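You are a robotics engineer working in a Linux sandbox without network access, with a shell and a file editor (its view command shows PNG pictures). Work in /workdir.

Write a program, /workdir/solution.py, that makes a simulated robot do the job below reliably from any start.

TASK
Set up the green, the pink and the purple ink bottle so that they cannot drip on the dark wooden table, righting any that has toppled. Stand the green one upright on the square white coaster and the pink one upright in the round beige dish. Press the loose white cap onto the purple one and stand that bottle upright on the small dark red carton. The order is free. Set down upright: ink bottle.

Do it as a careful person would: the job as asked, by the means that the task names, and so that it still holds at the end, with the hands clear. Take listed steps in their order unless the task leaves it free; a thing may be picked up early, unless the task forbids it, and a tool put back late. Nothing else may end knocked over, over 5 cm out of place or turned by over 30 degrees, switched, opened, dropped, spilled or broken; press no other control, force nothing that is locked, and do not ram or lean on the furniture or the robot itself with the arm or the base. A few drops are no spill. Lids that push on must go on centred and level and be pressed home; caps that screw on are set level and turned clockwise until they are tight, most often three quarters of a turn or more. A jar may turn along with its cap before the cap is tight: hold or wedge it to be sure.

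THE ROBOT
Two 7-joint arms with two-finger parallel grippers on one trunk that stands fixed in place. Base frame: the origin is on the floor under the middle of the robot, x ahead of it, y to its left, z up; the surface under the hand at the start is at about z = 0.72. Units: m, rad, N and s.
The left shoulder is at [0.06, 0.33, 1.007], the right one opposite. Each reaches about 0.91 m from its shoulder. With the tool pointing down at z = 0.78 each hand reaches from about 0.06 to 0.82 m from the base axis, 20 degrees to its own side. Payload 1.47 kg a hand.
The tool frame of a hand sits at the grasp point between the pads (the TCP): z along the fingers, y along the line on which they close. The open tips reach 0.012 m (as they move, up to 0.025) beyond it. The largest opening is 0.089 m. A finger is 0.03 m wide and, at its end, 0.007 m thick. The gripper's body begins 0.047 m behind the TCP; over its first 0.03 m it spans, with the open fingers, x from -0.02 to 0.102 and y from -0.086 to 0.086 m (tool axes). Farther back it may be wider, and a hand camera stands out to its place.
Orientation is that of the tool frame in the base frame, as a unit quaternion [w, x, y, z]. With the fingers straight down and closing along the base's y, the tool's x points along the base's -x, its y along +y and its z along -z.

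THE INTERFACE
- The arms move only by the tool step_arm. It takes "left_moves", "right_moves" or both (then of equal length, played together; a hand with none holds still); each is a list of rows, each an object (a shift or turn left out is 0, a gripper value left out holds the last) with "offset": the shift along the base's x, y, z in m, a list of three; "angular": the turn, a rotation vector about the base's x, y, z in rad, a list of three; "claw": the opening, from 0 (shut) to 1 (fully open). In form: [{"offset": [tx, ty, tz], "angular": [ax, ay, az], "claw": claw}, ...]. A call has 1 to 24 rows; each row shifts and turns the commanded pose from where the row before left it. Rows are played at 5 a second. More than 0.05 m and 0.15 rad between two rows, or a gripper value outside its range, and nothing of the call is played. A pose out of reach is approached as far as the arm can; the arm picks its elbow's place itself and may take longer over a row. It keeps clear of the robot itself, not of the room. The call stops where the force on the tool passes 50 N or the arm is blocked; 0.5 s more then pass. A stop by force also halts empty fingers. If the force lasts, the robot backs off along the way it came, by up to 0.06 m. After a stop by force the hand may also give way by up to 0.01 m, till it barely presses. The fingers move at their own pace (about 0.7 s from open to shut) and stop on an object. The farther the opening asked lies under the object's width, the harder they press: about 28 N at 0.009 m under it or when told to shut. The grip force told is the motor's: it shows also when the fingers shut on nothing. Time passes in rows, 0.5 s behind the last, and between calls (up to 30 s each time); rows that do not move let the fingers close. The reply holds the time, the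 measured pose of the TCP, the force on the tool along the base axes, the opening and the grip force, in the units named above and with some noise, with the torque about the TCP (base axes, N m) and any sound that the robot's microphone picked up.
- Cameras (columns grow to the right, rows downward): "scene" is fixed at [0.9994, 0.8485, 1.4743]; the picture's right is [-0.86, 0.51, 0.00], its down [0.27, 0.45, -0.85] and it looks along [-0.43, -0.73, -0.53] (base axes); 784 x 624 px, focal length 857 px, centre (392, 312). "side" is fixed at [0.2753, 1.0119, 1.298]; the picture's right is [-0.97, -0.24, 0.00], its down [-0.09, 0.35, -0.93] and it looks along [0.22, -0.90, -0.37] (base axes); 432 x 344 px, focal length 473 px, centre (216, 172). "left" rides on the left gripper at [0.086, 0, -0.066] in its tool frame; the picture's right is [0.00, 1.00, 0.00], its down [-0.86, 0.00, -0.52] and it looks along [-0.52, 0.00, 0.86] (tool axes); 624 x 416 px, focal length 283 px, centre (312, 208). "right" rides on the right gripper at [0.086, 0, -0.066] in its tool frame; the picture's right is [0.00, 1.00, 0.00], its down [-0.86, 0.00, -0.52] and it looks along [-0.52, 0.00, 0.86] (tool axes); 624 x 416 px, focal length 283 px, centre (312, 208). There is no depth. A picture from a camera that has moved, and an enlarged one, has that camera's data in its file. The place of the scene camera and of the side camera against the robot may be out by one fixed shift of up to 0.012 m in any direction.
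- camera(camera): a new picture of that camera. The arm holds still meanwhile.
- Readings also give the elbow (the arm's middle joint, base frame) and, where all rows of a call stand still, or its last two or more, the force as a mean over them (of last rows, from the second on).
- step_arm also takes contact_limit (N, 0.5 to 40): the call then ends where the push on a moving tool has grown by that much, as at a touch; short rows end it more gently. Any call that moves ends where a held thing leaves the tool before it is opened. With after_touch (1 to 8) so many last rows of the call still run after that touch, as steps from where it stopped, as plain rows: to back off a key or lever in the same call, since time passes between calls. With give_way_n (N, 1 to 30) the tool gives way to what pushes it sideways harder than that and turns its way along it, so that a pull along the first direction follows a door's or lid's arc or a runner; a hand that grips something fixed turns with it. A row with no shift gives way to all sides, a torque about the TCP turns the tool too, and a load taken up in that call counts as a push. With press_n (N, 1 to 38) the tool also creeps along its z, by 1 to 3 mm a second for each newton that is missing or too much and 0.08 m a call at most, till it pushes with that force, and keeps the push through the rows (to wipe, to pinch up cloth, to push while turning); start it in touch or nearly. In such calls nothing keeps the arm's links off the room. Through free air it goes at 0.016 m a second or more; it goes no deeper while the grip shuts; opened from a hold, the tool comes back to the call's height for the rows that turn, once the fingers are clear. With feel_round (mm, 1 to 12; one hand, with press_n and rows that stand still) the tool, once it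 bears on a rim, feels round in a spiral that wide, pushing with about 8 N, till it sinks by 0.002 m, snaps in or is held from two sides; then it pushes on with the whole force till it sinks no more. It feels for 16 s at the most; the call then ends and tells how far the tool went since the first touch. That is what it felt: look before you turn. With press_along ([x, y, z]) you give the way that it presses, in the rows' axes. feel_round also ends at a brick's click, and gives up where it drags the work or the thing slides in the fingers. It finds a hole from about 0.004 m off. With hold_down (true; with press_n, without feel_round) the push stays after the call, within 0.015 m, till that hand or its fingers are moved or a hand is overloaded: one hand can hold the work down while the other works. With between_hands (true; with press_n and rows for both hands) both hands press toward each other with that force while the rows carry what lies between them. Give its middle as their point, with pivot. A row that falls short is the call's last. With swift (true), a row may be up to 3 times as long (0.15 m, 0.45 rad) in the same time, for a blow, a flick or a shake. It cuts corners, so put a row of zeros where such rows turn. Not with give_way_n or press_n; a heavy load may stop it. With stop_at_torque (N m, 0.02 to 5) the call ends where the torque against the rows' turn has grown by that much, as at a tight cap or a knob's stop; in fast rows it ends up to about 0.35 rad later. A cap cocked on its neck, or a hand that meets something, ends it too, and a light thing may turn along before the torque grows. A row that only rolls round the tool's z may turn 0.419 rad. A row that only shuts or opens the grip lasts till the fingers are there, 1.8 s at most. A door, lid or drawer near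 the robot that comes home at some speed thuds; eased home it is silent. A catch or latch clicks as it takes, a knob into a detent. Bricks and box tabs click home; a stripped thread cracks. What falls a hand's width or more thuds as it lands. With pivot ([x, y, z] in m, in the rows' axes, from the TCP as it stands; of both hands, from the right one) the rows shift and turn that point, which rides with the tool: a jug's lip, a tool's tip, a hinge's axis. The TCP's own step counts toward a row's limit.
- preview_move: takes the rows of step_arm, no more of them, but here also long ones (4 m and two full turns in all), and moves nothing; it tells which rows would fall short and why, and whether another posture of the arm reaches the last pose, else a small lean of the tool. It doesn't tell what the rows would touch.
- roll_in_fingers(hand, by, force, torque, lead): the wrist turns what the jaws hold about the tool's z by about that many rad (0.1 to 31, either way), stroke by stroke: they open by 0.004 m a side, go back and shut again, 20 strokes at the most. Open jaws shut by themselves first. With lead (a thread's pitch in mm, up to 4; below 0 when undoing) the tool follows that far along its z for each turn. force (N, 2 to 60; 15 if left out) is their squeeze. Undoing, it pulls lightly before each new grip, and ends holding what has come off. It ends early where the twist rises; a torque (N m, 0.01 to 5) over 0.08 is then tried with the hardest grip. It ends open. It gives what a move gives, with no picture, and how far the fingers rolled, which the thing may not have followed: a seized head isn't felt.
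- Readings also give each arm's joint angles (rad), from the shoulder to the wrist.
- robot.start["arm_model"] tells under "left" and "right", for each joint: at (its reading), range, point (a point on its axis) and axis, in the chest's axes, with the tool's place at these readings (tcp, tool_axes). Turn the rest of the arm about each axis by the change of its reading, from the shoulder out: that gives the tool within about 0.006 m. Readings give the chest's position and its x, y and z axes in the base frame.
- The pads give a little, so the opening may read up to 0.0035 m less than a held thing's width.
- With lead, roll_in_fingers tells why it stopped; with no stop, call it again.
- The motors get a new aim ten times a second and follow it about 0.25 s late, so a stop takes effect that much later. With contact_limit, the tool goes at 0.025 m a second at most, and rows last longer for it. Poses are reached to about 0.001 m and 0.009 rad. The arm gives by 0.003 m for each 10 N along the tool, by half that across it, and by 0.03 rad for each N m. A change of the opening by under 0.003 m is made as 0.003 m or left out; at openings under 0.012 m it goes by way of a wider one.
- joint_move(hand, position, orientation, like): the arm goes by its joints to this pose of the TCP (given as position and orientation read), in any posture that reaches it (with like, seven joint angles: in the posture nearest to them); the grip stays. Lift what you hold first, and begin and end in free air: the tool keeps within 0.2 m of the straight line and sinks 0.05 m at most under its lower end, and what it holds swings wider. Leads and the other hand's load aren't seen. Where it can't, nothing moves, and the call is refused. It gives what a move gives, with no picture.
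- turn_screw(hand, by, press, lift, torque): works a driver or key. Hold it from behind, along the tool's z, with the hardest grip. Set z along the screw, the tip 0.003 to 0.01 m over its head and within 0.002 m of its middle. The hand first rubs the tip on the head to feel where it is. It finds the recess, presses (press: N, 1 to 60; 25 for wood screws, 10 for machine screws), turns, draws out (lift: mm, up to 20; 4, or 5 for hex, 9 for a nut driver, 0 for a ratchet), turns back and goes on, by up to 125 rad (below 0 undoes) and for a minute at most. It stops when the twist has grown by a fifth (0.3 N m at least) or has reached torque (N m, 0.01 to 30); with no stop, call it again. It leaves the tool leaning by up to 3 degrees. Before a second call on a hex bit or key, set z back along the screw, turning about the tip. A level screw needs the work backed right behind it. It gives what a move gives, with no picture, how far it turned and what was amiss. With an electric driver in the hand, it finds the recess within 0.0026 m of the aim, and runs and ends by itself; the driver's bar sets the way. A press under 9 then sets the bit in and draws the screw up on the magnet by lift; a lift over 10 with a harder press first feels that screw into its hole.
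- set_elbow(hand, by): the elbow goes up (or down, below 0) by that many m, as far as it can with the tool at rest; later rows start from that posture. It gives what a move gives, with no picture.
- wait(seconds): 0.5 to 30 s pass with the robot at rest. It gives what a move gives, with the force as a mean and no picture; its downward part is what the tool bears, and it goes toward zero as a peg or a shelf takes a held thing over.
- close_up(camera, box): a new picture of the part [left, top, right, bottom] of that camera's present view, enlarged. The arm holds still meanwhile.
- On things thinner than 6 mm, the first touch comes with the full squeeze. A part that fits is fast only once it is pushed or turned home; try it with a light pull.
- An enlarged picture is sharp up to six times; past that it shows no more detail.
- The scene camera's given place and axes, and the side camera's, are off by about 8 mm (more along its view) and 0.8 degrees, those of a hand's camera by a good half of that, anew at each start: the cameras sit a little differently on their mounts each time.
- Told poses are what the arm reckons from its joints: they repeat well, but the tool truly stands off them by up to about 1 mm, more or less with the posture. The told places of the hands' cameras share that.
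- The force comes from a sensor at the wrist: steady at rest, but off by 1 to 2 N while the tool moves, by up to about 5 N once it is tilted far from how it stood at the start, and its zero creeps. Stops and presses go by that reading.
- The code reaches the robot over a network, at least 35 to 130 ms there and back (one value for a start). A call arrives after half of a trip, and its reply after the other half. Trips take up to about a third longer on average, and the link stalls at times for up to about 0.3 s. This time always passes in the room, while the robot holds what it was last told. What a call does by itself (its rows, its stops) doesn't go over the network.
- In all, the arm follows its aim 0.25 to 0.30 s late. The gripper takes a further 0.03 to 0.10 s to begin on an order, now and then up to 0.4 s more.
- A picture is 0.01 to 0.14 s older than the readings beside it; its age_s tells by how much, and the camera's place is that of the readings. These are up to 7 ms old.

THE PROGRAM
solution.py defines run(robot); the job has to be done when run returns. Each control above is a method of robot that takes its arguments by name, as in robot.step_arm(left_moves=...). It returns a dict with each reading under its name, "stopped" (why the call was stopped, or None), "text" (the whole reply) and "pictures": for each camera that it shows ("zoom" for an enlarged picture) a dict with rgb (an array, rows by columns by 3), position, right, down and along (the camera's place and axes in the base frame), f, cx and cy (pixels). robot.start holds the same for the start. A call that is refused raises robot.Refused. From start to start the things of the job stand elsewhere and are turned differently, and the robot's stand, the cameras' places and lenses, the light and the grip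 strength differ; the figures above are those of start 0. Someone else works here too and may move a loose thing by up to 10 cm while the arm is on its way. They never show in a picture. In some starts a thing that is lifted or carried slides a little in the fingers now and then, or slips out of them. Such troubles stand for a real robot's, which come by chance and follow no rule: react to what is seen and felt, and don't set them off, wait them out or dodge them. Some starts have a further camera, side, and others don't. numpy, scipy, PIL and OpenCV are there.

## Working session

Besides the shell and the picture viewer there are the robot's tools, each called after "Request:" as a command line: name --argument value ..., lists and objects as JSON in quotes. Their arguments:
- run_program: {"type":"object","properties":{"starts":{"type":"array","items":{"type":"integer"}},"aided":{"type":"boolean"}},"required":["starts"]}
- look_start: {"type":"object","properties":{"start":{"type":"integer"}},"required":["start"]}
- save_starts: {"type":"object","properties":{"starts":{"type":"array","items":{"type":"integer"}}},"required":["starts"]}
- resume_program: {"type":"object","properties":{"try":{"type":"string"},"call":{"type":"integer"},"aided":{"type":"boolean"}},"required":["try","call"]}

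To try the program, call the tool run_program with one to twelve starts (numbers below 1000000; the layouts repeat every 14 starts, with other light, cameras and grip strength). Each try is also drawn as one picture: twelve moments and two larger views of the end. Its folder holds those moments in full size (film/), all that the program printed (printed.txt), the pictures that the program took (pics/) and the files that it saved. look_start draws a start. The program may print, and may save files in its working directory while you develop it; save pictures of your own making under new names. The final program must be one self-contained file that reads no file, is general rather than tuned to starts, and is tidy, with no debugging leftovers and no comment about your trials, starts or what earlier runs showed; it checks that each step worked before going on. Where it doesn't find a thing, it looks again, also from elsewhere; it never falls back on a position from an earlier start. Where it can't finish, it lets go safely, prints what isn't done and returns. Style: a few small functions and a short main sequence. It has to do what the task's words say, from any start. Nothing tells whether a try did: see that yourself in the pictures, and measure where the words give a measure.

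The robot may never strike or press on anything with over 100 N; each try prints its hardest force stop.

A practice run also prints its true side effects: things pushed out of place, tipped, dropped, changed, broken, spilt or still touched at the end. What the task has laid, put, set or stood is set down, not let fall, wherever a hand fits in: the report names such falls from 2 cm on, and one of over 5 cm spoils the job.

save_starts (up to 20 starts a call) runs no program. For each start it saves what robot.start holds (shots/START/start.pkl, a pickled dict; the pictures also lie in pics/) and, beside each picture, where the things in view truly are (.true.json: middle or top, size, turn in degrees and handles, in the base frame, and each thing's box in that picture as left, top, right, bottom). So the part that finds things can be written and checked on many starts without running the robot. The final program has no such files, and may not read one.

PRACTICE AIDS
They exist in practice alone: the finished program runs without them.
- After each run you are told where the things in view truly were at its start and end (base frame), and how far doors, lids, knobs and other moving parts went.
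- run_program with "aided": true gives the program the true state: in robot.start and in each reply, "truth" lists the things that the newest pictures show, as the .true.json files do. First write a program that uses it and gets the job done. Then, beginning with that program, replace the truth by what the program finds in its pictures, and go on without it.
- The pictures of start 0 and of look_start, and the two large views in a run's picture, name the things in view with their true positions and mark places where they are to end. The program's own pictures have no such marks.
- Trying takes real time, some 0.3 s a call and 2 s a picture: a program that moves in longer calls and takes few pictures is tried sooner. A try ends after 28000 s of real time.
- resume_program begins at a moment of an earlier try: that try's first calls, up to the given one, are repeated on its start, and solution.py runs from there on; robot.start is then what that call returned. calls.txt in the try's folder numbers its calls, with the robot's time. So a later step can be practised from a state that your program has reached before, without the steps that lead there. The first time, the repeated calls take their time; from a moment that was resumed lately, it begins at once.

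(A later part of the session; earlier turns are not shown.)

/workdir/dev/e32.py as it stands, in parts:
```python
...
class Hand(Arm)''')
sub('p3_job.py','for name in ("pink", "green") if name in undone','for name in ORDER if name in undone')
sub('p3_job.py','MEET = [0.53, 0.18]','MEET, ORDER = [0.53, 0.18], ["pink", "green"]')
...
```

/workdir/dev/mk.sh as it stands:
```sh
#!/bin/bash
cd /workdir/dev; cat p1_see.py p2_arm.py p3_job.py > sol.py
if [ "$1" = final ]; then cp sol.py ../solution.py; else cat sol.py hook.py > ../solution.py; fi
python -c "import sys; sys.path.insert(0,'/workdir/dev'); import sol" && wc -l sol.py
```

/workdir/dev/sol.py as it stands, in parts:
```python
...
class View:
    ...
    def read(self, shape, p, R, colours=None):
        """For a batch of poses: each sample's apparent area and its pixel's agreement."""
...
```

```bash
cd /workdir/dev && cat p3_job.py
```

```text
# ---------------------------------------------------------------- planning

@dataclass
class Way:
    """A pose of the tool, the arm's posture for it, and the room that it leaves round the hand."""
    cost: float
    p: np.ndarray
    R: np.ndarray
    q: np.ndarray
    gap: float


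@dataclass
class Plan:
    cost: float
    hand: Hand
    grip: Thing
    taking: Way
    setting: Way


def grip_of(thing, angle, height, depth=0.007):
    """The thing in the tool's frame, held at this height, its axis this many degrees off the wrist."""
    R = spin(Y, np.radians(180 - angle))
    return replace(thing, p=Z * depth - height * R[:, 2], R=R)


def setting_grips(thing):
    """Grips with which the thing can be set down upright, each with its drawback."""
    if thing.name == "cap":
        choices = [(0, 0.007, 0), (12, 0.007, 0.3), (-12, 0.007, 0.3), (88, 0.017, 3), (-88, 0.017, 3)]
        return [(grip_of(thing, angle, height, 0.019), cost) for angle, height, cost in choices]
    top = thing.shape.height - 0.022 * (thing.shape is not SHAPES["purple"])
    return [(grip_of(thing, side * angle, top - below), 0.2 * (not 20 <= angle <= 65) + 5 * below)
            for side in (1, -1) for angle in (5, 20, 35, 50, 65, 78, 88) for below in (0.015, 0.026)]


def passing_grips(thing):
    """Grips near a bottle's base that leave the top free for the other hand."""
    return [(grip_of(thing, side * angle, height), 2.3 + abs(height - 0.028) * 30 + abs(angle - 100) / 100)
            for side in (1, -1) for angle in (70, 85, 100, 112, 125) for height in np.arange(4, 37, 8) / 1000]


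def fetching_grips(cap):
    """Slanted grips with the fingers' corners that get a lying cap out of a tight spot."""
    choices = [(30, -0.011, 0.04), (45, -0.006, 0.032), (60, -0.003, 0.027),
               (150, 0.027, 0.04), (135, 0.021, 0.032), (120, 0.017, 0.027)]
    return [(grip_of(cap, side * angle, height, depth), 6) for side in (1, -1) for angle, height, depth in choices]


def can_stand(grip):
    """Whether the gripped thing's base sticks out beyond the fingers."""
    corners = np.array([(x, 0, z) for x in (-0.015, 0.015) for z in (0, FINGER_TIP)])
    return ((corners - grip.p) @ grip.axis).min() > -0.003


def tool_pose(grip, p, axis, near):
    """The tool's pose, turned least from near, that puts the gripped thing's base and axis here."""
    R = along(axis, near @ grip.axis) @ near
    return p - R @ grip.p, R


def turning(grip, first, last):
    """The drawback of turning the cap on its way: the cameras' errors cancel only if it keeps its heading."""
    return 0.75 * (3 - (first * last).sum()) if grip.name == "cap" else 0


def stance(hand, grip, p, axis, obstacles, floor=0.0):
    """The cheapest ways for the hand to have a thing at this place, which may rest on a floor."""
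    opening = 2 * grip.shape.radius + 0.008
    boxes = hand_boxes(opening)
    R = along(axis) @ spin(Z, np.arange(24) * np.pi / 12) @ grip.R.T
    back = kept_above(floor, p - R @ grip.p, R, opening)
    p = p - R @ grip.p - back[:, None] * R[:, :, 2]
    cost, q = hand.best_postures(p, R, obstacles, hand.joints if hand.held else None)
    usable = (cost < 5) & (back < (0.0045 if grip.name == "cap" else 0.0175))
    usable &= lowest(p, R, boxes[1:]) > obstacles.table + 0.005
    usable &= hand.best_postures(p - STAND_OFF * R[:, :, 2], R, obstacles, q)[0] < 30
    ways = []
    for i in np.flatnonzero(usable):
        gap = obstacles.gap(p[i], R[i], boxes)
        crowding = 3 * np.exp(-gap / 0.004) + 0.5 * np.exp(-gap / 0.012)
        turned = turning(grip, hand.pose[1], R[i]) if hand.held else 0
        ways.append(Way(cost[i] + 20 * back[i] + crowding + turned, p[i], R[i], q[i], gap))
    return sorted(ways, key=lambda way: way.cost)


def opening_for(thing, gap):
    return 2 * thing.shape.radius + 0.008 + np.clip(gap - 0.004, 0, 0.014)


# ---------------------------------------------------------------- the job

# The left hand's survey: x, y, height over the table, heading, lean. It rests at the last one.
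VIEWPOINTS = np.array([(0.50, 0.07, 0.31, -0.09, 0.58), (0.72, 0.08, 0.27, -0.17, 0.38),
                       (0.62, 0.28, 0.28, -1.4, 0.91), (0.45, 0.29, 0.31, -0.61, 0.85)])


MEET, ORDER = [0.53, 0.18], ["pink", "green"]


class Job:
    def __init__(self, robot):
        self.robot, self.readings = robot, dict(robot.start)
        self.hands = left, right = [Hand(robot, name, self.readings) for name in SIGN]
        left.other, right.other = right, left
        self.table, self.mounts, self.whites = 0.72, None, None
        self.things, self.clutter, self.free_spots = {}, np.empty((0, 3)), None
        self.capped, self.setbacks, self.doubted = False, 0, set()

    # ---- moving

    def obstacles(self, hand, *but):
        things = [thing.points[::2] for name, thing in self.things.items() if name not in but]
        return Obstacles(np.concatenate([self.clutter, *things, *hand.other.parts(5)]), self.table)

    def free_route(self, hand, q, boxes, obstacles):
        """Postures from over the hand's place to over that of q; a load stays low, where a fall harms least."""
        levels = self.table + (np.arange(0.03, 0.34, 0.015) if hand.held else np.arange(0.24, 0.03, -0.02))
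        route, room = hand.level_route(hand.joints, q, levels, boxes, obstacles, 0.07 if hand.held else 1, bows=40)
        if room < -0.004:
            raise Trouble(f"the {hand.name} hand has no free way")
        floors = hand.links(np.array([hand.joints, q]))[2][:, 2]
        return hand.lowered(route, floors, levels, boxes, obstacles) if hand.held else route

    def travel(self, hand, p, R, like=None, opening=None):
        """Up, across and, after a check of the scene, down to a pose."""
        obstacles, boxes = self.obstacles(hand), hand_boxes(max(hand.width, opening or 0), hand.held)
        (strain,), (q,) = hand.best_postures(p[None], R[None], obstacles, like, 3)
        if np.isinf(strain):
            raise Trouble(f"the {hand.name} hand cannot reach that far")
        route = self.free_route(hand, q, boxes, obstacles)
        up, over = hand.links(route[[0, -1]])[2]
        if up[2] > hand.pose[0][2] + 0.003:
            hand.move(up)
        for posture in route[1:]:
            if hand.held:
                self.check_scene()
            hand.swing(hand.joints, posture)
        if opening is not None:
            hand.set_fingers(opening)
        if over[2] > p[2] + 0.003:
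            if p[2] < self.table + 0.2:
                self.check_scene()
            hand.move(p, R, contact_limit=8)

    def visit(self, hand, viewpoint):
        x, y, height, yaw, lean = viewpoint
        p = np.array([x, hand.sign * y, self.table + height])
        if np.linalg.norm(hand.pose[0] - p) > 0.005:
            self.travel(hand, p, leaning(hand.sign * yaw, lean))

    def rest(self, hand):
        self.visit(hand, VIEWPOINTS[-1])

    # ---- looking

    def picture(self, camera):
        parts = [part for hand in self.hands for part in hand.parts(2)]
        return View(camera, self.robot.camera(camera=camera)["pictures"][camera], parts)

    def develop(self, views):
        return [view.develop(self.mounts[view.camera], self.whites[view.camera]) for view in views]

    def tour(self):
        """Pictures from the survey's viewpoints, a little different each time."""
        shifts = bool(self.mounts) * RANDOM.uniform(-1, 1, (4, 5)) * [0.02, 0.02, 0, 0.15, 0.05]
        shifts[-1] = 0
        free = [hand for hand in self.hands if not hand.held]
        views = [self.picture(hand.name) for hand in self.hands if hand.held]
        for hand in free:
            self.rest(hand)
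        for hand in free:
            hand.set_fingers(0.02)
            for viewpoint in (VIEWPOINTS + shifts)[2 * (len(free) < 2):]:
                self.visit(hand, viewpoint)
                views.append(self.picture(hand.name))
        return views + [self.picture("scene")]

    def survey(self):
        """Looks from all round and finds every thing that is not in a hand."""
        views = self.tour()
        if not self.mounts:
            first = [View(name, picture) for name, picture in self.robot.start["pictures"].items() if name in SIGN]
            self.mounts, self.table = calibrate(first + views, self.table)
            self.whites = {name: np.median([white_of(v.rgb) for v in views if v.camera == name], axis=0)
                           for name in self.mounts}
        views, cells = self.develop(views), grid(self.table)
        volume = colour_volume(views, cells)
        held = [hand.held.name for hand in self.hands if hand.held]
        before, self.things = self.things, {}
        for name, shape in SHAPES.items():
            if name in held or name == "cap" and self.capped:
                continue
            if held and name in before and not vacated(before[name], views):
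                self.things[name] = before[name]
                continue
            shape = CAPPED_PURPLE if name == "purple" and self.capped else shape
            thing = find(name, shape, views, volume, cells, self.table, list(self.things.values()), before.get(name))
            if name == "cap" and "purple" in self.things:
                thing = likeliest([thing, self.cap_on_top(views)], views)
            if merit(thing, views) > (0.2 if name == "dish" else 0.35):
                self.things[name] = thing
        if not held:
            self.clutter, self.free_spots = carve(views, cells, self.things.values())

    def cap_on_top(self, views):
        cap = Thing("cap", SHAPES["cap"], self.seat("purple"), self.things["purple"].R)
        return fit(cap, views, cap.R.T[:2] * 0.0015, doubt=0.002)

    def check_scene(self):
        """Makes sure that nothing has been moved, doubting each place only once; returns the pictures."""
        views = self.develop([self.picture(camera) for camera in ("left", "right", "scene")])
        bases = [thing.p for thing in self.things.values()] + [hand.load.p for hand in self.hands if hand.held]
        for name, thing in self.things.items():
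            if name == "dish" and sum(np.linalg.norm(base - thing.p) < 0.04 for base in bases) > 1:
                continue  # with a bottle in it, it is as dark as the table
            place = (name, *thing.p.round(2))
            if place not in self.doubted and vacated(thing, views):
                self.doubted.add(place)
                raise Trouble(f"the {name} is not where it was")
        return views

    def look(self, point, radius):
        """Enlarged pictures of a place, after a check of the whole scene."""
        close = []
        for view in self.check_scene():
            size, centre = np.array(view.rgb.shape[1::-1]), view.project(point)
            distance = np.linalg.norm(point - view.p)
            if (centre > 0).all() and (centre < size).all():
                half = radius * view.f / distance
                box = np.r_[np.maximum(centre - half, 0), np.minimum(centre + half, size)]
                reply = self.robot.close_up(camera=view.camera, box=[int(edge) for edge in box])
                nearer = [part for part in view.blinds if np.linalg.norm(part.mean(0) - view.p) < distance + 0.005]
                close.append(View(view.camera, reply["pictures"]["zoom"], nearer))
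        if not close:
            raise Trouble("no camera sees the place")
        return self.develop(close)

    def look_at(self, thing):
        return self.look(thing.middle, 0.02 + 0.55 * thing.shape.height)

    def refit(self, name, views):
        """Corrects a resting thing's place on the level where it is known to rest."""
        old = self.things[name]
        turns = [] if old.upright else [Z * 0.002 / old.shape.height]
        new = fit(old, views, [X * 0.002, Y * 0.002], turns, doubt=0.004)
        if np.linalg.norm(new.p - old.p) > 0.008 or not shows(new, views):
            del self.things[name]
            raise Trouble(f"the {name} does not look as expected")
        self.things[name] = new
        return new

    def refit_load(self, hand, views):
        """Finds out whether a held bottle has slid or turned in the fingers."""
        (p, R), load = hand.pose, hand.load
        seen = fit(load, views, R.T[::2] * 0.005, [R[:, 1] * 0.12], doubt=0.025)
        if gain(load, seen.p[None], seen.R[None], views)[0] > 0.06:
            hand.held = seen.gripped(p, R)

    # ---- planning

    def cheapest(self, choices):
        """The cheapest way or plan; after setbacks, chance has a say."""
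        return min(choices, key=lambda choice: choice.cost + 0.4 * self.setbacks * RANDOM.random(), default=None)

    def best_carried(self, plans):
        """The cheapest plan once the carrying counts too, which should be roomy, short and low."""
        weighed, levels = [], self.table + np.arange(0.04, 0.34, 0.03)
        best = {(plan.hand, id(plan.grip), id(plan.setting) * bool(plan.hand.held)): plan
                for plan in sorted(plans, key=lambda plan: -plan.cost)}
        for plan in sorted(best.values(), key=lambda plan: plan.cost)[:25]:
            if all(other.cost > plan.cost + 0.3 for other in weighed):
                hand, boxes = plan.hand, hand_boxes(2 * plan.grip.shape.radius, plan.grip)
                obstacles = self.obstacles(hand, plan.grip.name)
                route, room = hand.level_route(plan.taking.q, plan.setting.q, levels, boxes, obstacles, 0.07)
                heights = lowest(*hand.links(route)[2:], boxes) - self.table
                weighed.append(replace(plan, cost=plan.cost + min(2 * np.exp(-room / 0.006), 4) + 2 * heights.sum()))
        return self.cheapest(weighed)

    def seat(self, support):
        """Where a thing's base belongs on this support (None: on the bare table)."""
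        if support is None:
            return self.free_spots[0]
        return self.things[support].at(0.005 if support == "dish" else self.things[support].shape.height)

    def meeting(self, giver):
        """Base and axis of a bottle that this hand holds out to the other."""
        return np.array([MEET[0], 0.04 * giver.sign, self.table + MEET[1]]), unit(np.array([0, -giver.sign, 0.48]))

    def plans(self, thing, hand, grips, p, axis, support=None):
        """The ways for this hand to take the thing and bring its base and axis there."""
        here, there = self.obstacles(hand, thing.name), self.obstacles(hand, thing.name, support)
        floor = 0 if hand.other.held else thing.points[:, 2].min()
        for grip, drawback in grips:
            takings = stance(hand, grip, thing.p, thing.axis, here, floor)
            for taking, setting in itertools.product(takings, takings and stance(hand, grip, p, axis, there)):
                cost = drawback + taking.cost + setting.cost + 0.05 * effort(taking.q, setting.q)
                yield Plan(cost + turning(grip, taking.R, setting.R), hand, grip, taking, setting)

    def best_plan(self, thing, support):
        """The cheapest plan for either hand; what lies may be taken to be handed over or put aside."""
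        plans = []
        for hand in self.hands:
            plans += self.plans(thing, hand, setting_grips(thing), self.seat(support), Z, support)
            if not thing.upright and thing.name in PLACES:
                plans += self.plans(thing, hand, passing_grips(thing), *self.meeting(hand))
            elif not thing.upright:
                plans += self.plans(thing, hand, fetching_grips(thing), self.seat(None) + 0.15 * Z, thing.axis)
        return self.best_carried(plans)

    def setting_way(self, hand, support):
        ways = stance(hand, hand.held, self.seat(support), Z, self.obstacles(hand, support))
        here = Way(0, *hand.pose, hand.joints, 0)
        plan = self.best_carried(Plan(way.cost, hand, hand.held, here, way) for way in ways if way.gap > 0)
        return plan.setting if plan and can_stand(hand.held) else None

    def pressing_way(self):
        """The plan that puts shut fingertips on the tip of the purple bottle's cap."""
        tip = Thing("cap", SHAPES["cap"], Z * (FINGER_TIP + 0.022), spin(Y, np.pi))
        return self.cheapest(Plan(way.cost, hand, tip, way, way) for hand in self.hands
                             for way in stance(hand, tip, self.seat("purple"), Z, self.obstacles(hand, "cap", "purple")))

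    # ---- acting

    def take(self, plan, thing):
        """Grips a thing that rests or that the other hand holds out."""
        hand, giver, way = plan.hand, plan.hand.other, plan.taking
        opening = opening_for(thing, way.gap)
        self.travel(hand, way.p - STAND_OFF * way.R[:, 2], way.R, way.q, opening)
        views = self.look_at(thing)
        if giver.held:
            self.refit_load(giver, views)
            if np.linalg.norm(giver.load.middle - thing.middle) > 0.008:
                raise Trouble(f"the {thing.name} has slid in the fingers")
        thing = giver.load if giver.held else self.refit(thing.name, views)
        p, R = tool_pose(plan.grip, thing.p, thing.axis, way.R)
        if not giver.held:
            p = p - R[:, 2] * kept_above(thing.points[:, 2].min(), p, R, opening)
        hand.move(p - 0.055 * R[:, 2], R)
        hand.engaged = opening
        hand.move_exactly(p, R, contact_limit=6)
        self.check_scene()
        hand.grip(thing)
        self.things.pop(thing.name, None)
        if giver.held:
            giver.let_go()
            self.rest(giver)

    def hand_over(self, giver, support):
        way = self.cheapest(stance(giver, giver.held, *self.meeting(giver), self.obstacles(giver)))
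        if way is None:
            raise Trouble(f"the {giver.held.name} can be neither set down nor handed over")
        self.travel(giver, way.p, way.R, way.q)
        self.refit_load(giver, self.look_at(giver.load))
        giver.engaged, load = opening_for(giver.held, 0.03), giver.load
        plan = self.cheapest(self.plans(load, giver.other, setting_grips(load), self.seat(support), Z, support))
        if plan is None or plan.taking.gap < 0.001:
            raise Trouble(f"the other hand cannot get at the {load.name}")
        self.take(plan, load)

    def set_down(self, hand, support, way):
        """Stands the held thing on the support, lets go and sees that it stands."""
        p, R = way.p, way.R
        name, hover = hand.held.name, Z * (0.05 if support == "dish" else 0.025)
        self.travel(hand, p + hover, R, way.q)
        for _ in range(4):
            views = self.look(self.seat(support) + hover * (name != "cap"), 0.09)
            if support:
                self.refit(support, views)
            if name != "cap":
                self.refit_load(hand, views)
            aim, (p, R) = p, tool_pose(hand.held, self.seat(support), Z, R)
            if np.linalg.norm(p - aim) < 0.005 and hand.load.axis[2] > np.cos(0.05):
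                break
            hand.move(p + hover, R)
        else:
            raise Trouble(f"the {name} keeps sliding in the fingers")
        hand.move_exactly(p + 0.008 * Z, R, contact_limit=5)
        if not hand.touch_down(0.02):
            raise Trouble(f"the {name} found no footing")
        self.check_scene()
        load = hand.load
        self.things[name] = replace(load, p=np.r_[load.p[:2], self.seat(support)[2]], R=np.eye(3))
        hand.engaged = opening_for(load, way.gap)
        hand.let_go()
        self.refit(name, self.look_at(load))
        self.rest(hand)

    def put_aside(self, hand):
        """Stands the load on a free patch of the table, or lays it there if it is shut."""
        held, obstacles = hand.held, self.obstacles(hand)
        standing = [(spot, Z) for spot in self.free_spots if can_stand(held)]
        lying = [(spot + 0.02 * Z - heading(a) * held.shape.height / 2, heading(a))
                 for spot in self.free_spots for a in range(6) if held.shape is not SHAPES["purple"]]
        for places in (standing, lying):
            way = self.cheapest(way for place in places for way in stance(hand, held, *place, obstacles)
                                if obstacles.gap(way.p, way.R, hand_boxes(hand.width + 0.008, held)) > 0.004)
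            if way:
                break
        else:
            raise Trouble(f"there is no place for the {held.name}")
        self.travel(hand, way.p + 0.035 * Z, way.R, way.q)
        hand.play([{"offset": [0, 0, -0.003]}] * 20, contact_limit=3)
        hand.let_go()

    def ease_out(self, thing):
        """Drags a lying thing lengthwise out of a tight spot, with shut fingertips on its back."""
        r, length, plans = thing.shape.radius, thing.shape.height, []
        for hand in self.hands:
            obstacles = self.obstacles(hand, thing.name)
            for side, stroke, share, aside in itertools.product(
                    (1, -1), (-0.045, 0.045), (0.12, 0.3, 0.5), (-0.006, 0, 0.006)):
                R = leaning(np.arctan2(thing.axis[1], thing.axis[0]) + side * np.pi / 2, 0)
                p, shift = thing.at(share * length) + (r + FINGER_TIP) * Z + aside * R[:, 0], stroke * thing.axis
                gap = min(obstacles.gap(p + t * shift, R, hand_boxes(0)) for t in (0, 0.5, 1))
                room = obstacles.tree.query(thing.at((stroke > 0) * length) + np.outer((0.5, 1), shift))[0].min() - r
                (strain,), (q,) = hand.best_postures(p[None], R[None], obstacles)
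                way = Way(strain + np.exp(-gap / 0.004) + np.exp(-room / 0.008) + 10 * stroke, p, R, q, gap)
                plans.append(Plan(way.cost, hand, thing, way, replace(way, p=p + shift)))
        plan = self.cheapest(plans)
        hand, way = plan.hand, plan.taking
        if plan.cost > 5 or abs(thing.axis[2]) > 0.1:
            return False
        self.travel(hand, way.p + 0.05 * Z, way.R, way.q, 0)
        p = way.p + self.refit(thing.name, self.look_at(thing)).middle - thing.middle
        hand.move_exactly(p + 0.008 * Z, way.R, contact_limit=5)
        if hand.touch_down(0.02):
            hand.play([{"offset": [0, 0, -0.001]}] + [{"offset": ((plan.setting.p - way.p) / 10).tolist()}] * 10,
                      contact_limit=12)
        hand.move(hand.pose[0] + 0.05 * Z)
        return True

    def press_cap(self):
        """Presses the cap straight down until it snaps on, if it sits centred."""
        plan = self.pressing_way()
        if plan is None:
            raise Trouble("the cap is out of reach")
        hand, way = plan.hand, plan.taking
        self.travel(hand, way.p + 0.025 * Z, way.R, way.q, 0.02)
        views = self.look(self.seat("purple"), 0.06)
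        purple = self.refit("purple", views)
        wall = replace(purple, shape=purple.shape[purple.shape.points[:, 2] < 0.0828])  # the cap hides some shoulder
        cap = self.things["cap"] = self.cap_on_top(list(registered(views, wall)) or views)
        if not shows(cap, views):
            raise Trouble("the cap is not on the bottle")
        if np.linalg.norm((cap.p - purple.p)[:2]) > 0.0016:
            return self.rest(hand)
        hand.set_fingers(0)
        hand.move_exactly(cap.at(0.022 + FINGER_TIP + 0.007), way.R, contact_limit=5)
        if not hand.touch_down(0.013):
            raise Trouble("the fingers did not meet the cap")
        (p, R), sent = hand.pose, np.zeros(6)
        while not self.capped and sent[2] > -0.045 and self.readings[hand.name + "_ft_force"][2] < 42:
            drift = np.r_[(p - hand.pose[0])[:2] * 0.7, -0.002, rotvec(R @ hand.pose[1].T) * 0.5]
            reply = hand.play([{"offset": drift[:3].tolist(), "angular": drift[3:].tolist()}, {}])
            sent += drift
            self.capped = any(sound in str(reply.get("heard")) for sound in ("snap", "click"))
            if reply["stopped"] or hand.pose[0][2] < p[2] - 0.008:
                break
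        hand.play([{"offset": (-sent[:3] / 3).tolist(), "angular": (-sent[3:] / 3).tolist()}] * 3)
        hand.move(p + 0.04 * Z, R)
        if not self.capped:
            raise Trouble("the cap did not snap on")
        del self.things["cap"]
        self.things["purple"] = replace(purple, shape=CAPPED_PURPLE)
        self.rest(hand)

    # ---- deciding

    def stands_on(self, name, support, slack):
        if name not in self.things or support not in self.things:
            return False
        off = self.things[name].p - self.seat(support)
        return self.things[name].upright and np.linalg.norm(off[:2]) < slack and abs(off[2]) < 0.008

    def undone(self):
        bottles = [name for name in ("pink", "green", "purple") if not self.stands_on(name, PLACES[name], 0.017)]
        return bottles + ["cap"] * (not self.capped)

    def destination(self, name):
        """The purple bottle stays on the table (None) until it has its cap."""
        return "purple" if name == "cap" else None if name == "purple" and not self.capped else PLACES[name]

    def next_moves(self):
        """What could be moved now, in the order preferred."""
        things, undone = self.things, self.undone()
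        if "purple" in things and not self.capped:
            pressing = things["purple"].upright and self.pressing_way()
            yield "cap" if pressing and pressing.cost < 3 else "purple"
        yield from (name for name in ORDER if name in undone)
        if self.capped and "purple" in undone:
            # on the carton it would stand in the way to a pink bottle that lies beside the carton
            if "pink" not in undone or not {"pink", "purple", "carton"} <= set(things):
                yield "purple"
            elif min(("purple", "carton"), key=lambda n: np.linalg.norm(things[n].p - things["pink"].middle)) == "purple":
                yield "purple"

    def choose_plan(self):
        """The first plan that leaves ample room, or else the cheapest; and a thing that lies too tight."""
        plans, stuck = [], None
        for name in self.next_moves():
            if {name, self.destination(name)} <= {None, *self.things}:
                plan = self.best_plan(self.things[name], self.destination(name))
                if plan and min(plan.taking.gap, plan.setting.gap) > 0.006:
                    return plan, None
                if (plan is None or plan.taking.gap < 0.002) and not self.things[name].upright:
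                    stuck = self.things[name]
                plans += [plan] * bool(plan)
        plan = self.cheapest(plans)
        return plan, stuck if plan is None or plan.taking.gap < 0.002 else None

    def deliver(self, hand):
        """Brings the load one step on: to its place, to the other hand, or aside if neither works."""
        support = self.destination(hand.held.name)
        known = support in {None, *self.things}
        way = known and self.setting_way(hand, support)
        if self.setbacks > 2 or hand.held.name == "cap" and way is None:
            self.put_aside(hand)
            self.survey()
        elif not known:
            raise Trouble(f"the {support} is not in sight")
        elif way:
            self.set_down(hand, support, way)
        else:
            self.hand_over(hand, support)

    def advance(self):
        """Does the next piece of the job."""
        for hand in self.hands:
            if hand.held:
                return self.deliver(hand)
        if self.stands_on("cap", "purple", 0.0016):
            return self.press_cap()
        plan, stuck = self.choose_plan()
        if stuck and self.ease_out(stuck):
            return self.survey()
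        if plan is None or plan.cost > 15:
            raise Trouble("no safe move is in sight")
        self.take(plan, self.things[plan.grip.name])
        self.setbacks = 0

    def back_off(self):
        """After trouble: frees empty fingers and lifts a load clear."""
        self.setbacks += 1
        for hand in self.hands:
            try:
                if hand.held and hand.load.points[:, 2].min() < self.table + 0.13:
                    hand.move(hand.pose[0] + 0.04 * Z)
                elif hand.engaged and not hand.held:
                    hand.let_go()
            except (Trouble, self.robot.Refused) as trouble:
                print("While backing off:", trouble)


def run(robot):
    job = Job(robot)
    for _ in range(16):
        try:
            job.survey()
            if not job.undone():
                print("All three bottles stand in their places and the purple one is capped.")
                return
            for _ in range(16):
                if job.undone():
                    job.advance()
        except (Trouble, robot.Refused) as trouble:
            print("Looking again:", trouble)
            job.back_off()
    try:
        for hand in job.hands:
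            if hand.held:
                job.put_aside(hand)
            job.rest(hand)
    except (Trouble, robot.Refused) as trouble:
        print("While letting go:", trouble)
    print("Not done:", ", ".join(job.undone()) or "the last check")
```

```bash
cd /workdir/dev && cp p3_job.py p3_job.py.v7pre && python - <<'E'
s=open('p3_job.py').read()
s=s.replace('''

MEET, ORDER = [0.53, 0.18], ["pink", "green"]

''','''
''')
s=s.replace('np.array([MEET[0], 0.04 * giver.sign, self.table + MEET[1]])','np.array([0.58, 0.04 * giver.sign, self.table + 0.18])')
s=s.replace('for name in ORDER if','for name in ("pink", "green") if')
open('p3_job.py','w').write(s)
E
grep -n "MEET\|ORDER" p3_job.py; sed -n 88,100p p3_job.py; cat hook.py; ./mk.sh; for f in p1_see p2_arm p3_job; do cp $f.py $f.py.v7; done; cat lg.sh
```

```text
def opening_for(thing, gap):
    return 2 * thing.shape.radius + 0.008 + np.clip(gap - 0.004, 0, 0.014)


# ---------------------------------------------------------------- the job

# The left hand's survey: x, y, height over the table, heading, lean. It rests at the last one.
VIEWPOINTS = np.array([(0.50, 0.07, 0.31, -0.09, 0.58), (0.72, 0.08, 0.27, -0.17, 0.38),
                       (0.62, 0.28, 0.28, -1.4, 0.91), (0.45, 0.29, 0.31, -0.61, 0.85)])




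# ======== development logging (not part of the final program)
import builtins, time, pickle, traceback
LOG = open("log.txt", "w")
STATE = {}
def log(*a): builtins.print("%6.1f" % STATE["job"].readings.get("clock", 0) if "job" in STATE else "", *a, file=LOG, flush=True)
def print(*a): builtins.print(*a); log("PRINT", *a)
def mm(v): return np.round(np.asarray(v) * 1e3, 1).tolist()
TRUE_NAME = {"green": "ink refill", "pink": "ink refill", "purple": "ink refill", "cap": "ink refill cap", "coaster": "coaster blank", "dish": "sorting dish", "carton": "gems carton"}
def err(t):
    T = [x for x in STATE.get("truth", []) if x["name"] == TRUE_NAME[t.name]]
    if not T: return ""
    c = t.at((t.shape.height - .022) / 2) if t.name in PLACES and t.shape is not SHAPES["purple"] else t.middle
    x = min(T, key=lambda x: np.linalg.norm(c - x["centre"]))
    return "err %s tilt %d/%d" % (mm(c - x["centre"]), np.degrees(np.arccos(np.clip(t.axis[2], -1, 1))), x["tilt"])
def desc(t): return "%s p%s a%s %s" % (t.name, np.round(t.p, 4).tolist(), np.round(t.axis, 2).tolist(), err(t))
def wrap(cls, name, before=None, after=None):
    f = getattr(cls, name)
    def g(self, *a, **k):
        if before: before(self, *a, **k)
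        r = f(self, *a, **k)
        if after: after(self, r, *a, **k)
        return r
    setattr(cls, name, g)
class Spy:
    def __init__(s, r): s.r = r; s.n = 0; s.Refused = r.Refused; s.start = r.start
    def __getattr__(s, name):
        def call(**k):
            s.n += 1; r = getattr(s.r, name)(**k)
            if name == "camera" and r.get("truth"):
                if k["camera"] == "left": STATE["truth"] = []
                STATE["truth"] = STATE.get("truth", []) + list(r["truth"])
            if name in ("camera", "close_up"):
                STATE["last"] = (STATE.get("last", []) + [(s.n, k["camera"], dict(list(r["pictures"].values())[0], readings={a: b for a, b in STATE["job"].readings.items() if a[:4] in ("left", "righ")}))])[-9:]
            if name == "preview_move" and any("fall short" in x for x in r): log("  #%d preview" % s.n, r["text"][:150])
            if name in ("step_arm", "joint_move"):
                h = k.get("hand") or ("left" if "left_moves" in k else "right")
                log("  #%d" % s.n, name[:5], h[0], len(k.get(h + "_moves", [])), r[h + "_position"], "F", r[h + "_ft_force"], "w", r[h + "_gripper_width"], "q", np.round(r[h + "_joint angles"], 1).tolist(), "dq %.2f" % abs(np.array(k["like"]) - r[h + "_joint angles"]).max() if "like" in k else "", "el", np.round(r[h + "_elbow"], 2).tolist(), r.get("heard") or "", (r["stopped"] or "")[:70])
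            return r
        return call
def pdesc(pl):
    if pl is None: return "none"
    g = pl.grip; hd = lambda R: np.degrees(np.arctan2(R[0, 1], -R[1, 1]))
    return "%s %s cost %.1f a%d h%d hd%d/%d gap%d/%d" % (g.name, pl.hand.name, pl.cost, round(np.degrees(np.arctan2(g.axis[0], -g.axis[2]))), round(-(g.p - Z * .007) @ g.axis * 1e3), hd(pl.taking.R), hd(pl.setting.R), pl.taking.gap * 1e3, pl.setting.gap * 1e3)
def dump(tag):
    j = STATE["job"]
    pickle.dump(dict(last=STATE["last"], things={n: (t.p, t.R) for n, t in j.things.items()}, clutter=np.float32(j.clutter), free=j.free_spots, table=j.table, mounts=j.mounts, whites=j.whites, capped=j.capped,
                     readings={k: v for k, v in j.readings.items() if k not in ("pictures", "truth")}, held={h.name: h.held and (h.held.name, h.held.p, h.held.R) for h in j.hands}), open("d%03d_%s.pkl" % (j.robot.n, tag), "wb"))
def surveyed(j, r):
    log("SURVEY table %.4f" % j.table, "undone", j.undone()); dump("survey")
    for t in j.things.values(): log("   ", desc(t), "merit %.2f" % STATE["merit"].get(t.name, -9))
wrap(Job, "__init__", after=lambda j, r, robot: STATE.update(job=j, merit={}))
wrap(Job, "survey", after=surveyed)
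wrap(Job, "look", after=lambda j, r, *a: STATE["last"].__setitem__(slice(None), STATE["last"][-3 - len(r):]) or dump("look"))
wrap(Job, "best_plan", after=lambda j, r, *a: log("PLAN", pdesc(r)))
wrap(Job, "take", before=lambda j, pl, t: log("taking", pdesc(pl)))
wrap(Job, "refit", after=lambda j, r, *a: log("refit", desc(r)))
wrap(Job, "cap_on_top", after=lambda j, r, v: merit(r, v) > .2 and log("cap on top", desc(r), "off", mm(r.p - j.things["purple"].at(.09)), "views", len(v), "merit %.2f" % merit(r, v)))
wrap(Job, "refit_load", before=lambda j, h, v: STATE.update(old=h.held), after=lambda j, r, h, v: log("load", desc(h.load), "CHANGED %s" % mm(h.held.middle - STATE["old"].middle) if h.held is not STATE["old"] else ""))
for _n in ("hand_over", "set_down", "press_cap", "back_off", "ease_out", "put_aside"): wrap(Job, _n, before=lambda j, *a, n=_n: log(n.upper()))
_gain = gain
def gain(t, p, R, v):
    g = _gain(t, p, R, v)
    if len(p) == 1: log("gain %.3f" % g[0], mm(p[0] - t.p), "deg %.0f" % np.degrees(np.arccos(min(1, R[0][:, 2] @ t.axis))))
    return g
_find = find
def find(name, shape, views, *a):
    t = _find(name, shape, views, *a); STATE["merit"][name] = merit(t, views)
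    if name == "cap": log("loose cap", desc(t), "merit %.2f" % STATE["merit"][name])
    return t
_vacated = vacated
def vacated(thing, views):
    o = []
    for v in views:
        a, g = v.read(thing.shape, thing.p[None], thing.R[None]); t = v.read(thing.shape, thing.p[None], thing.R[None], 0)[1]
        o.append((a[t > .5].sum() / a.sum(), a[g > 0].sum() / a.sum()))
    r = _vacated(thing, views); o = np.array(o)
    if r or o[:, 0].sum() > max(.2, .35 * o[:, 1].sum()): log("vacated?", thing.name, r, np.round(o, 2).tolist())
    if r: dump("vacated")
    return r
_run = run
def run(robot):
    t0 = time.time()
    try: _run(Spy(robot))
    except Exception: builtins.print(traceback.format_exc()[-900:]); log(traceback.format_exc())
    log("END real %.0f" % (time.time() - t0))
1307 sol.py
#!/bin/bash
# usage: lg.sh run [from] [to] : high-level log lines
grep -v "^ *[0-9.]*   *#" /workdir/runs/$1/log.txt | grep -v "^ *[0-9.]*     " | grep -v "loose cap" | cut -c1-170 | sed -n "${2:-1},${3:-999}p"
```

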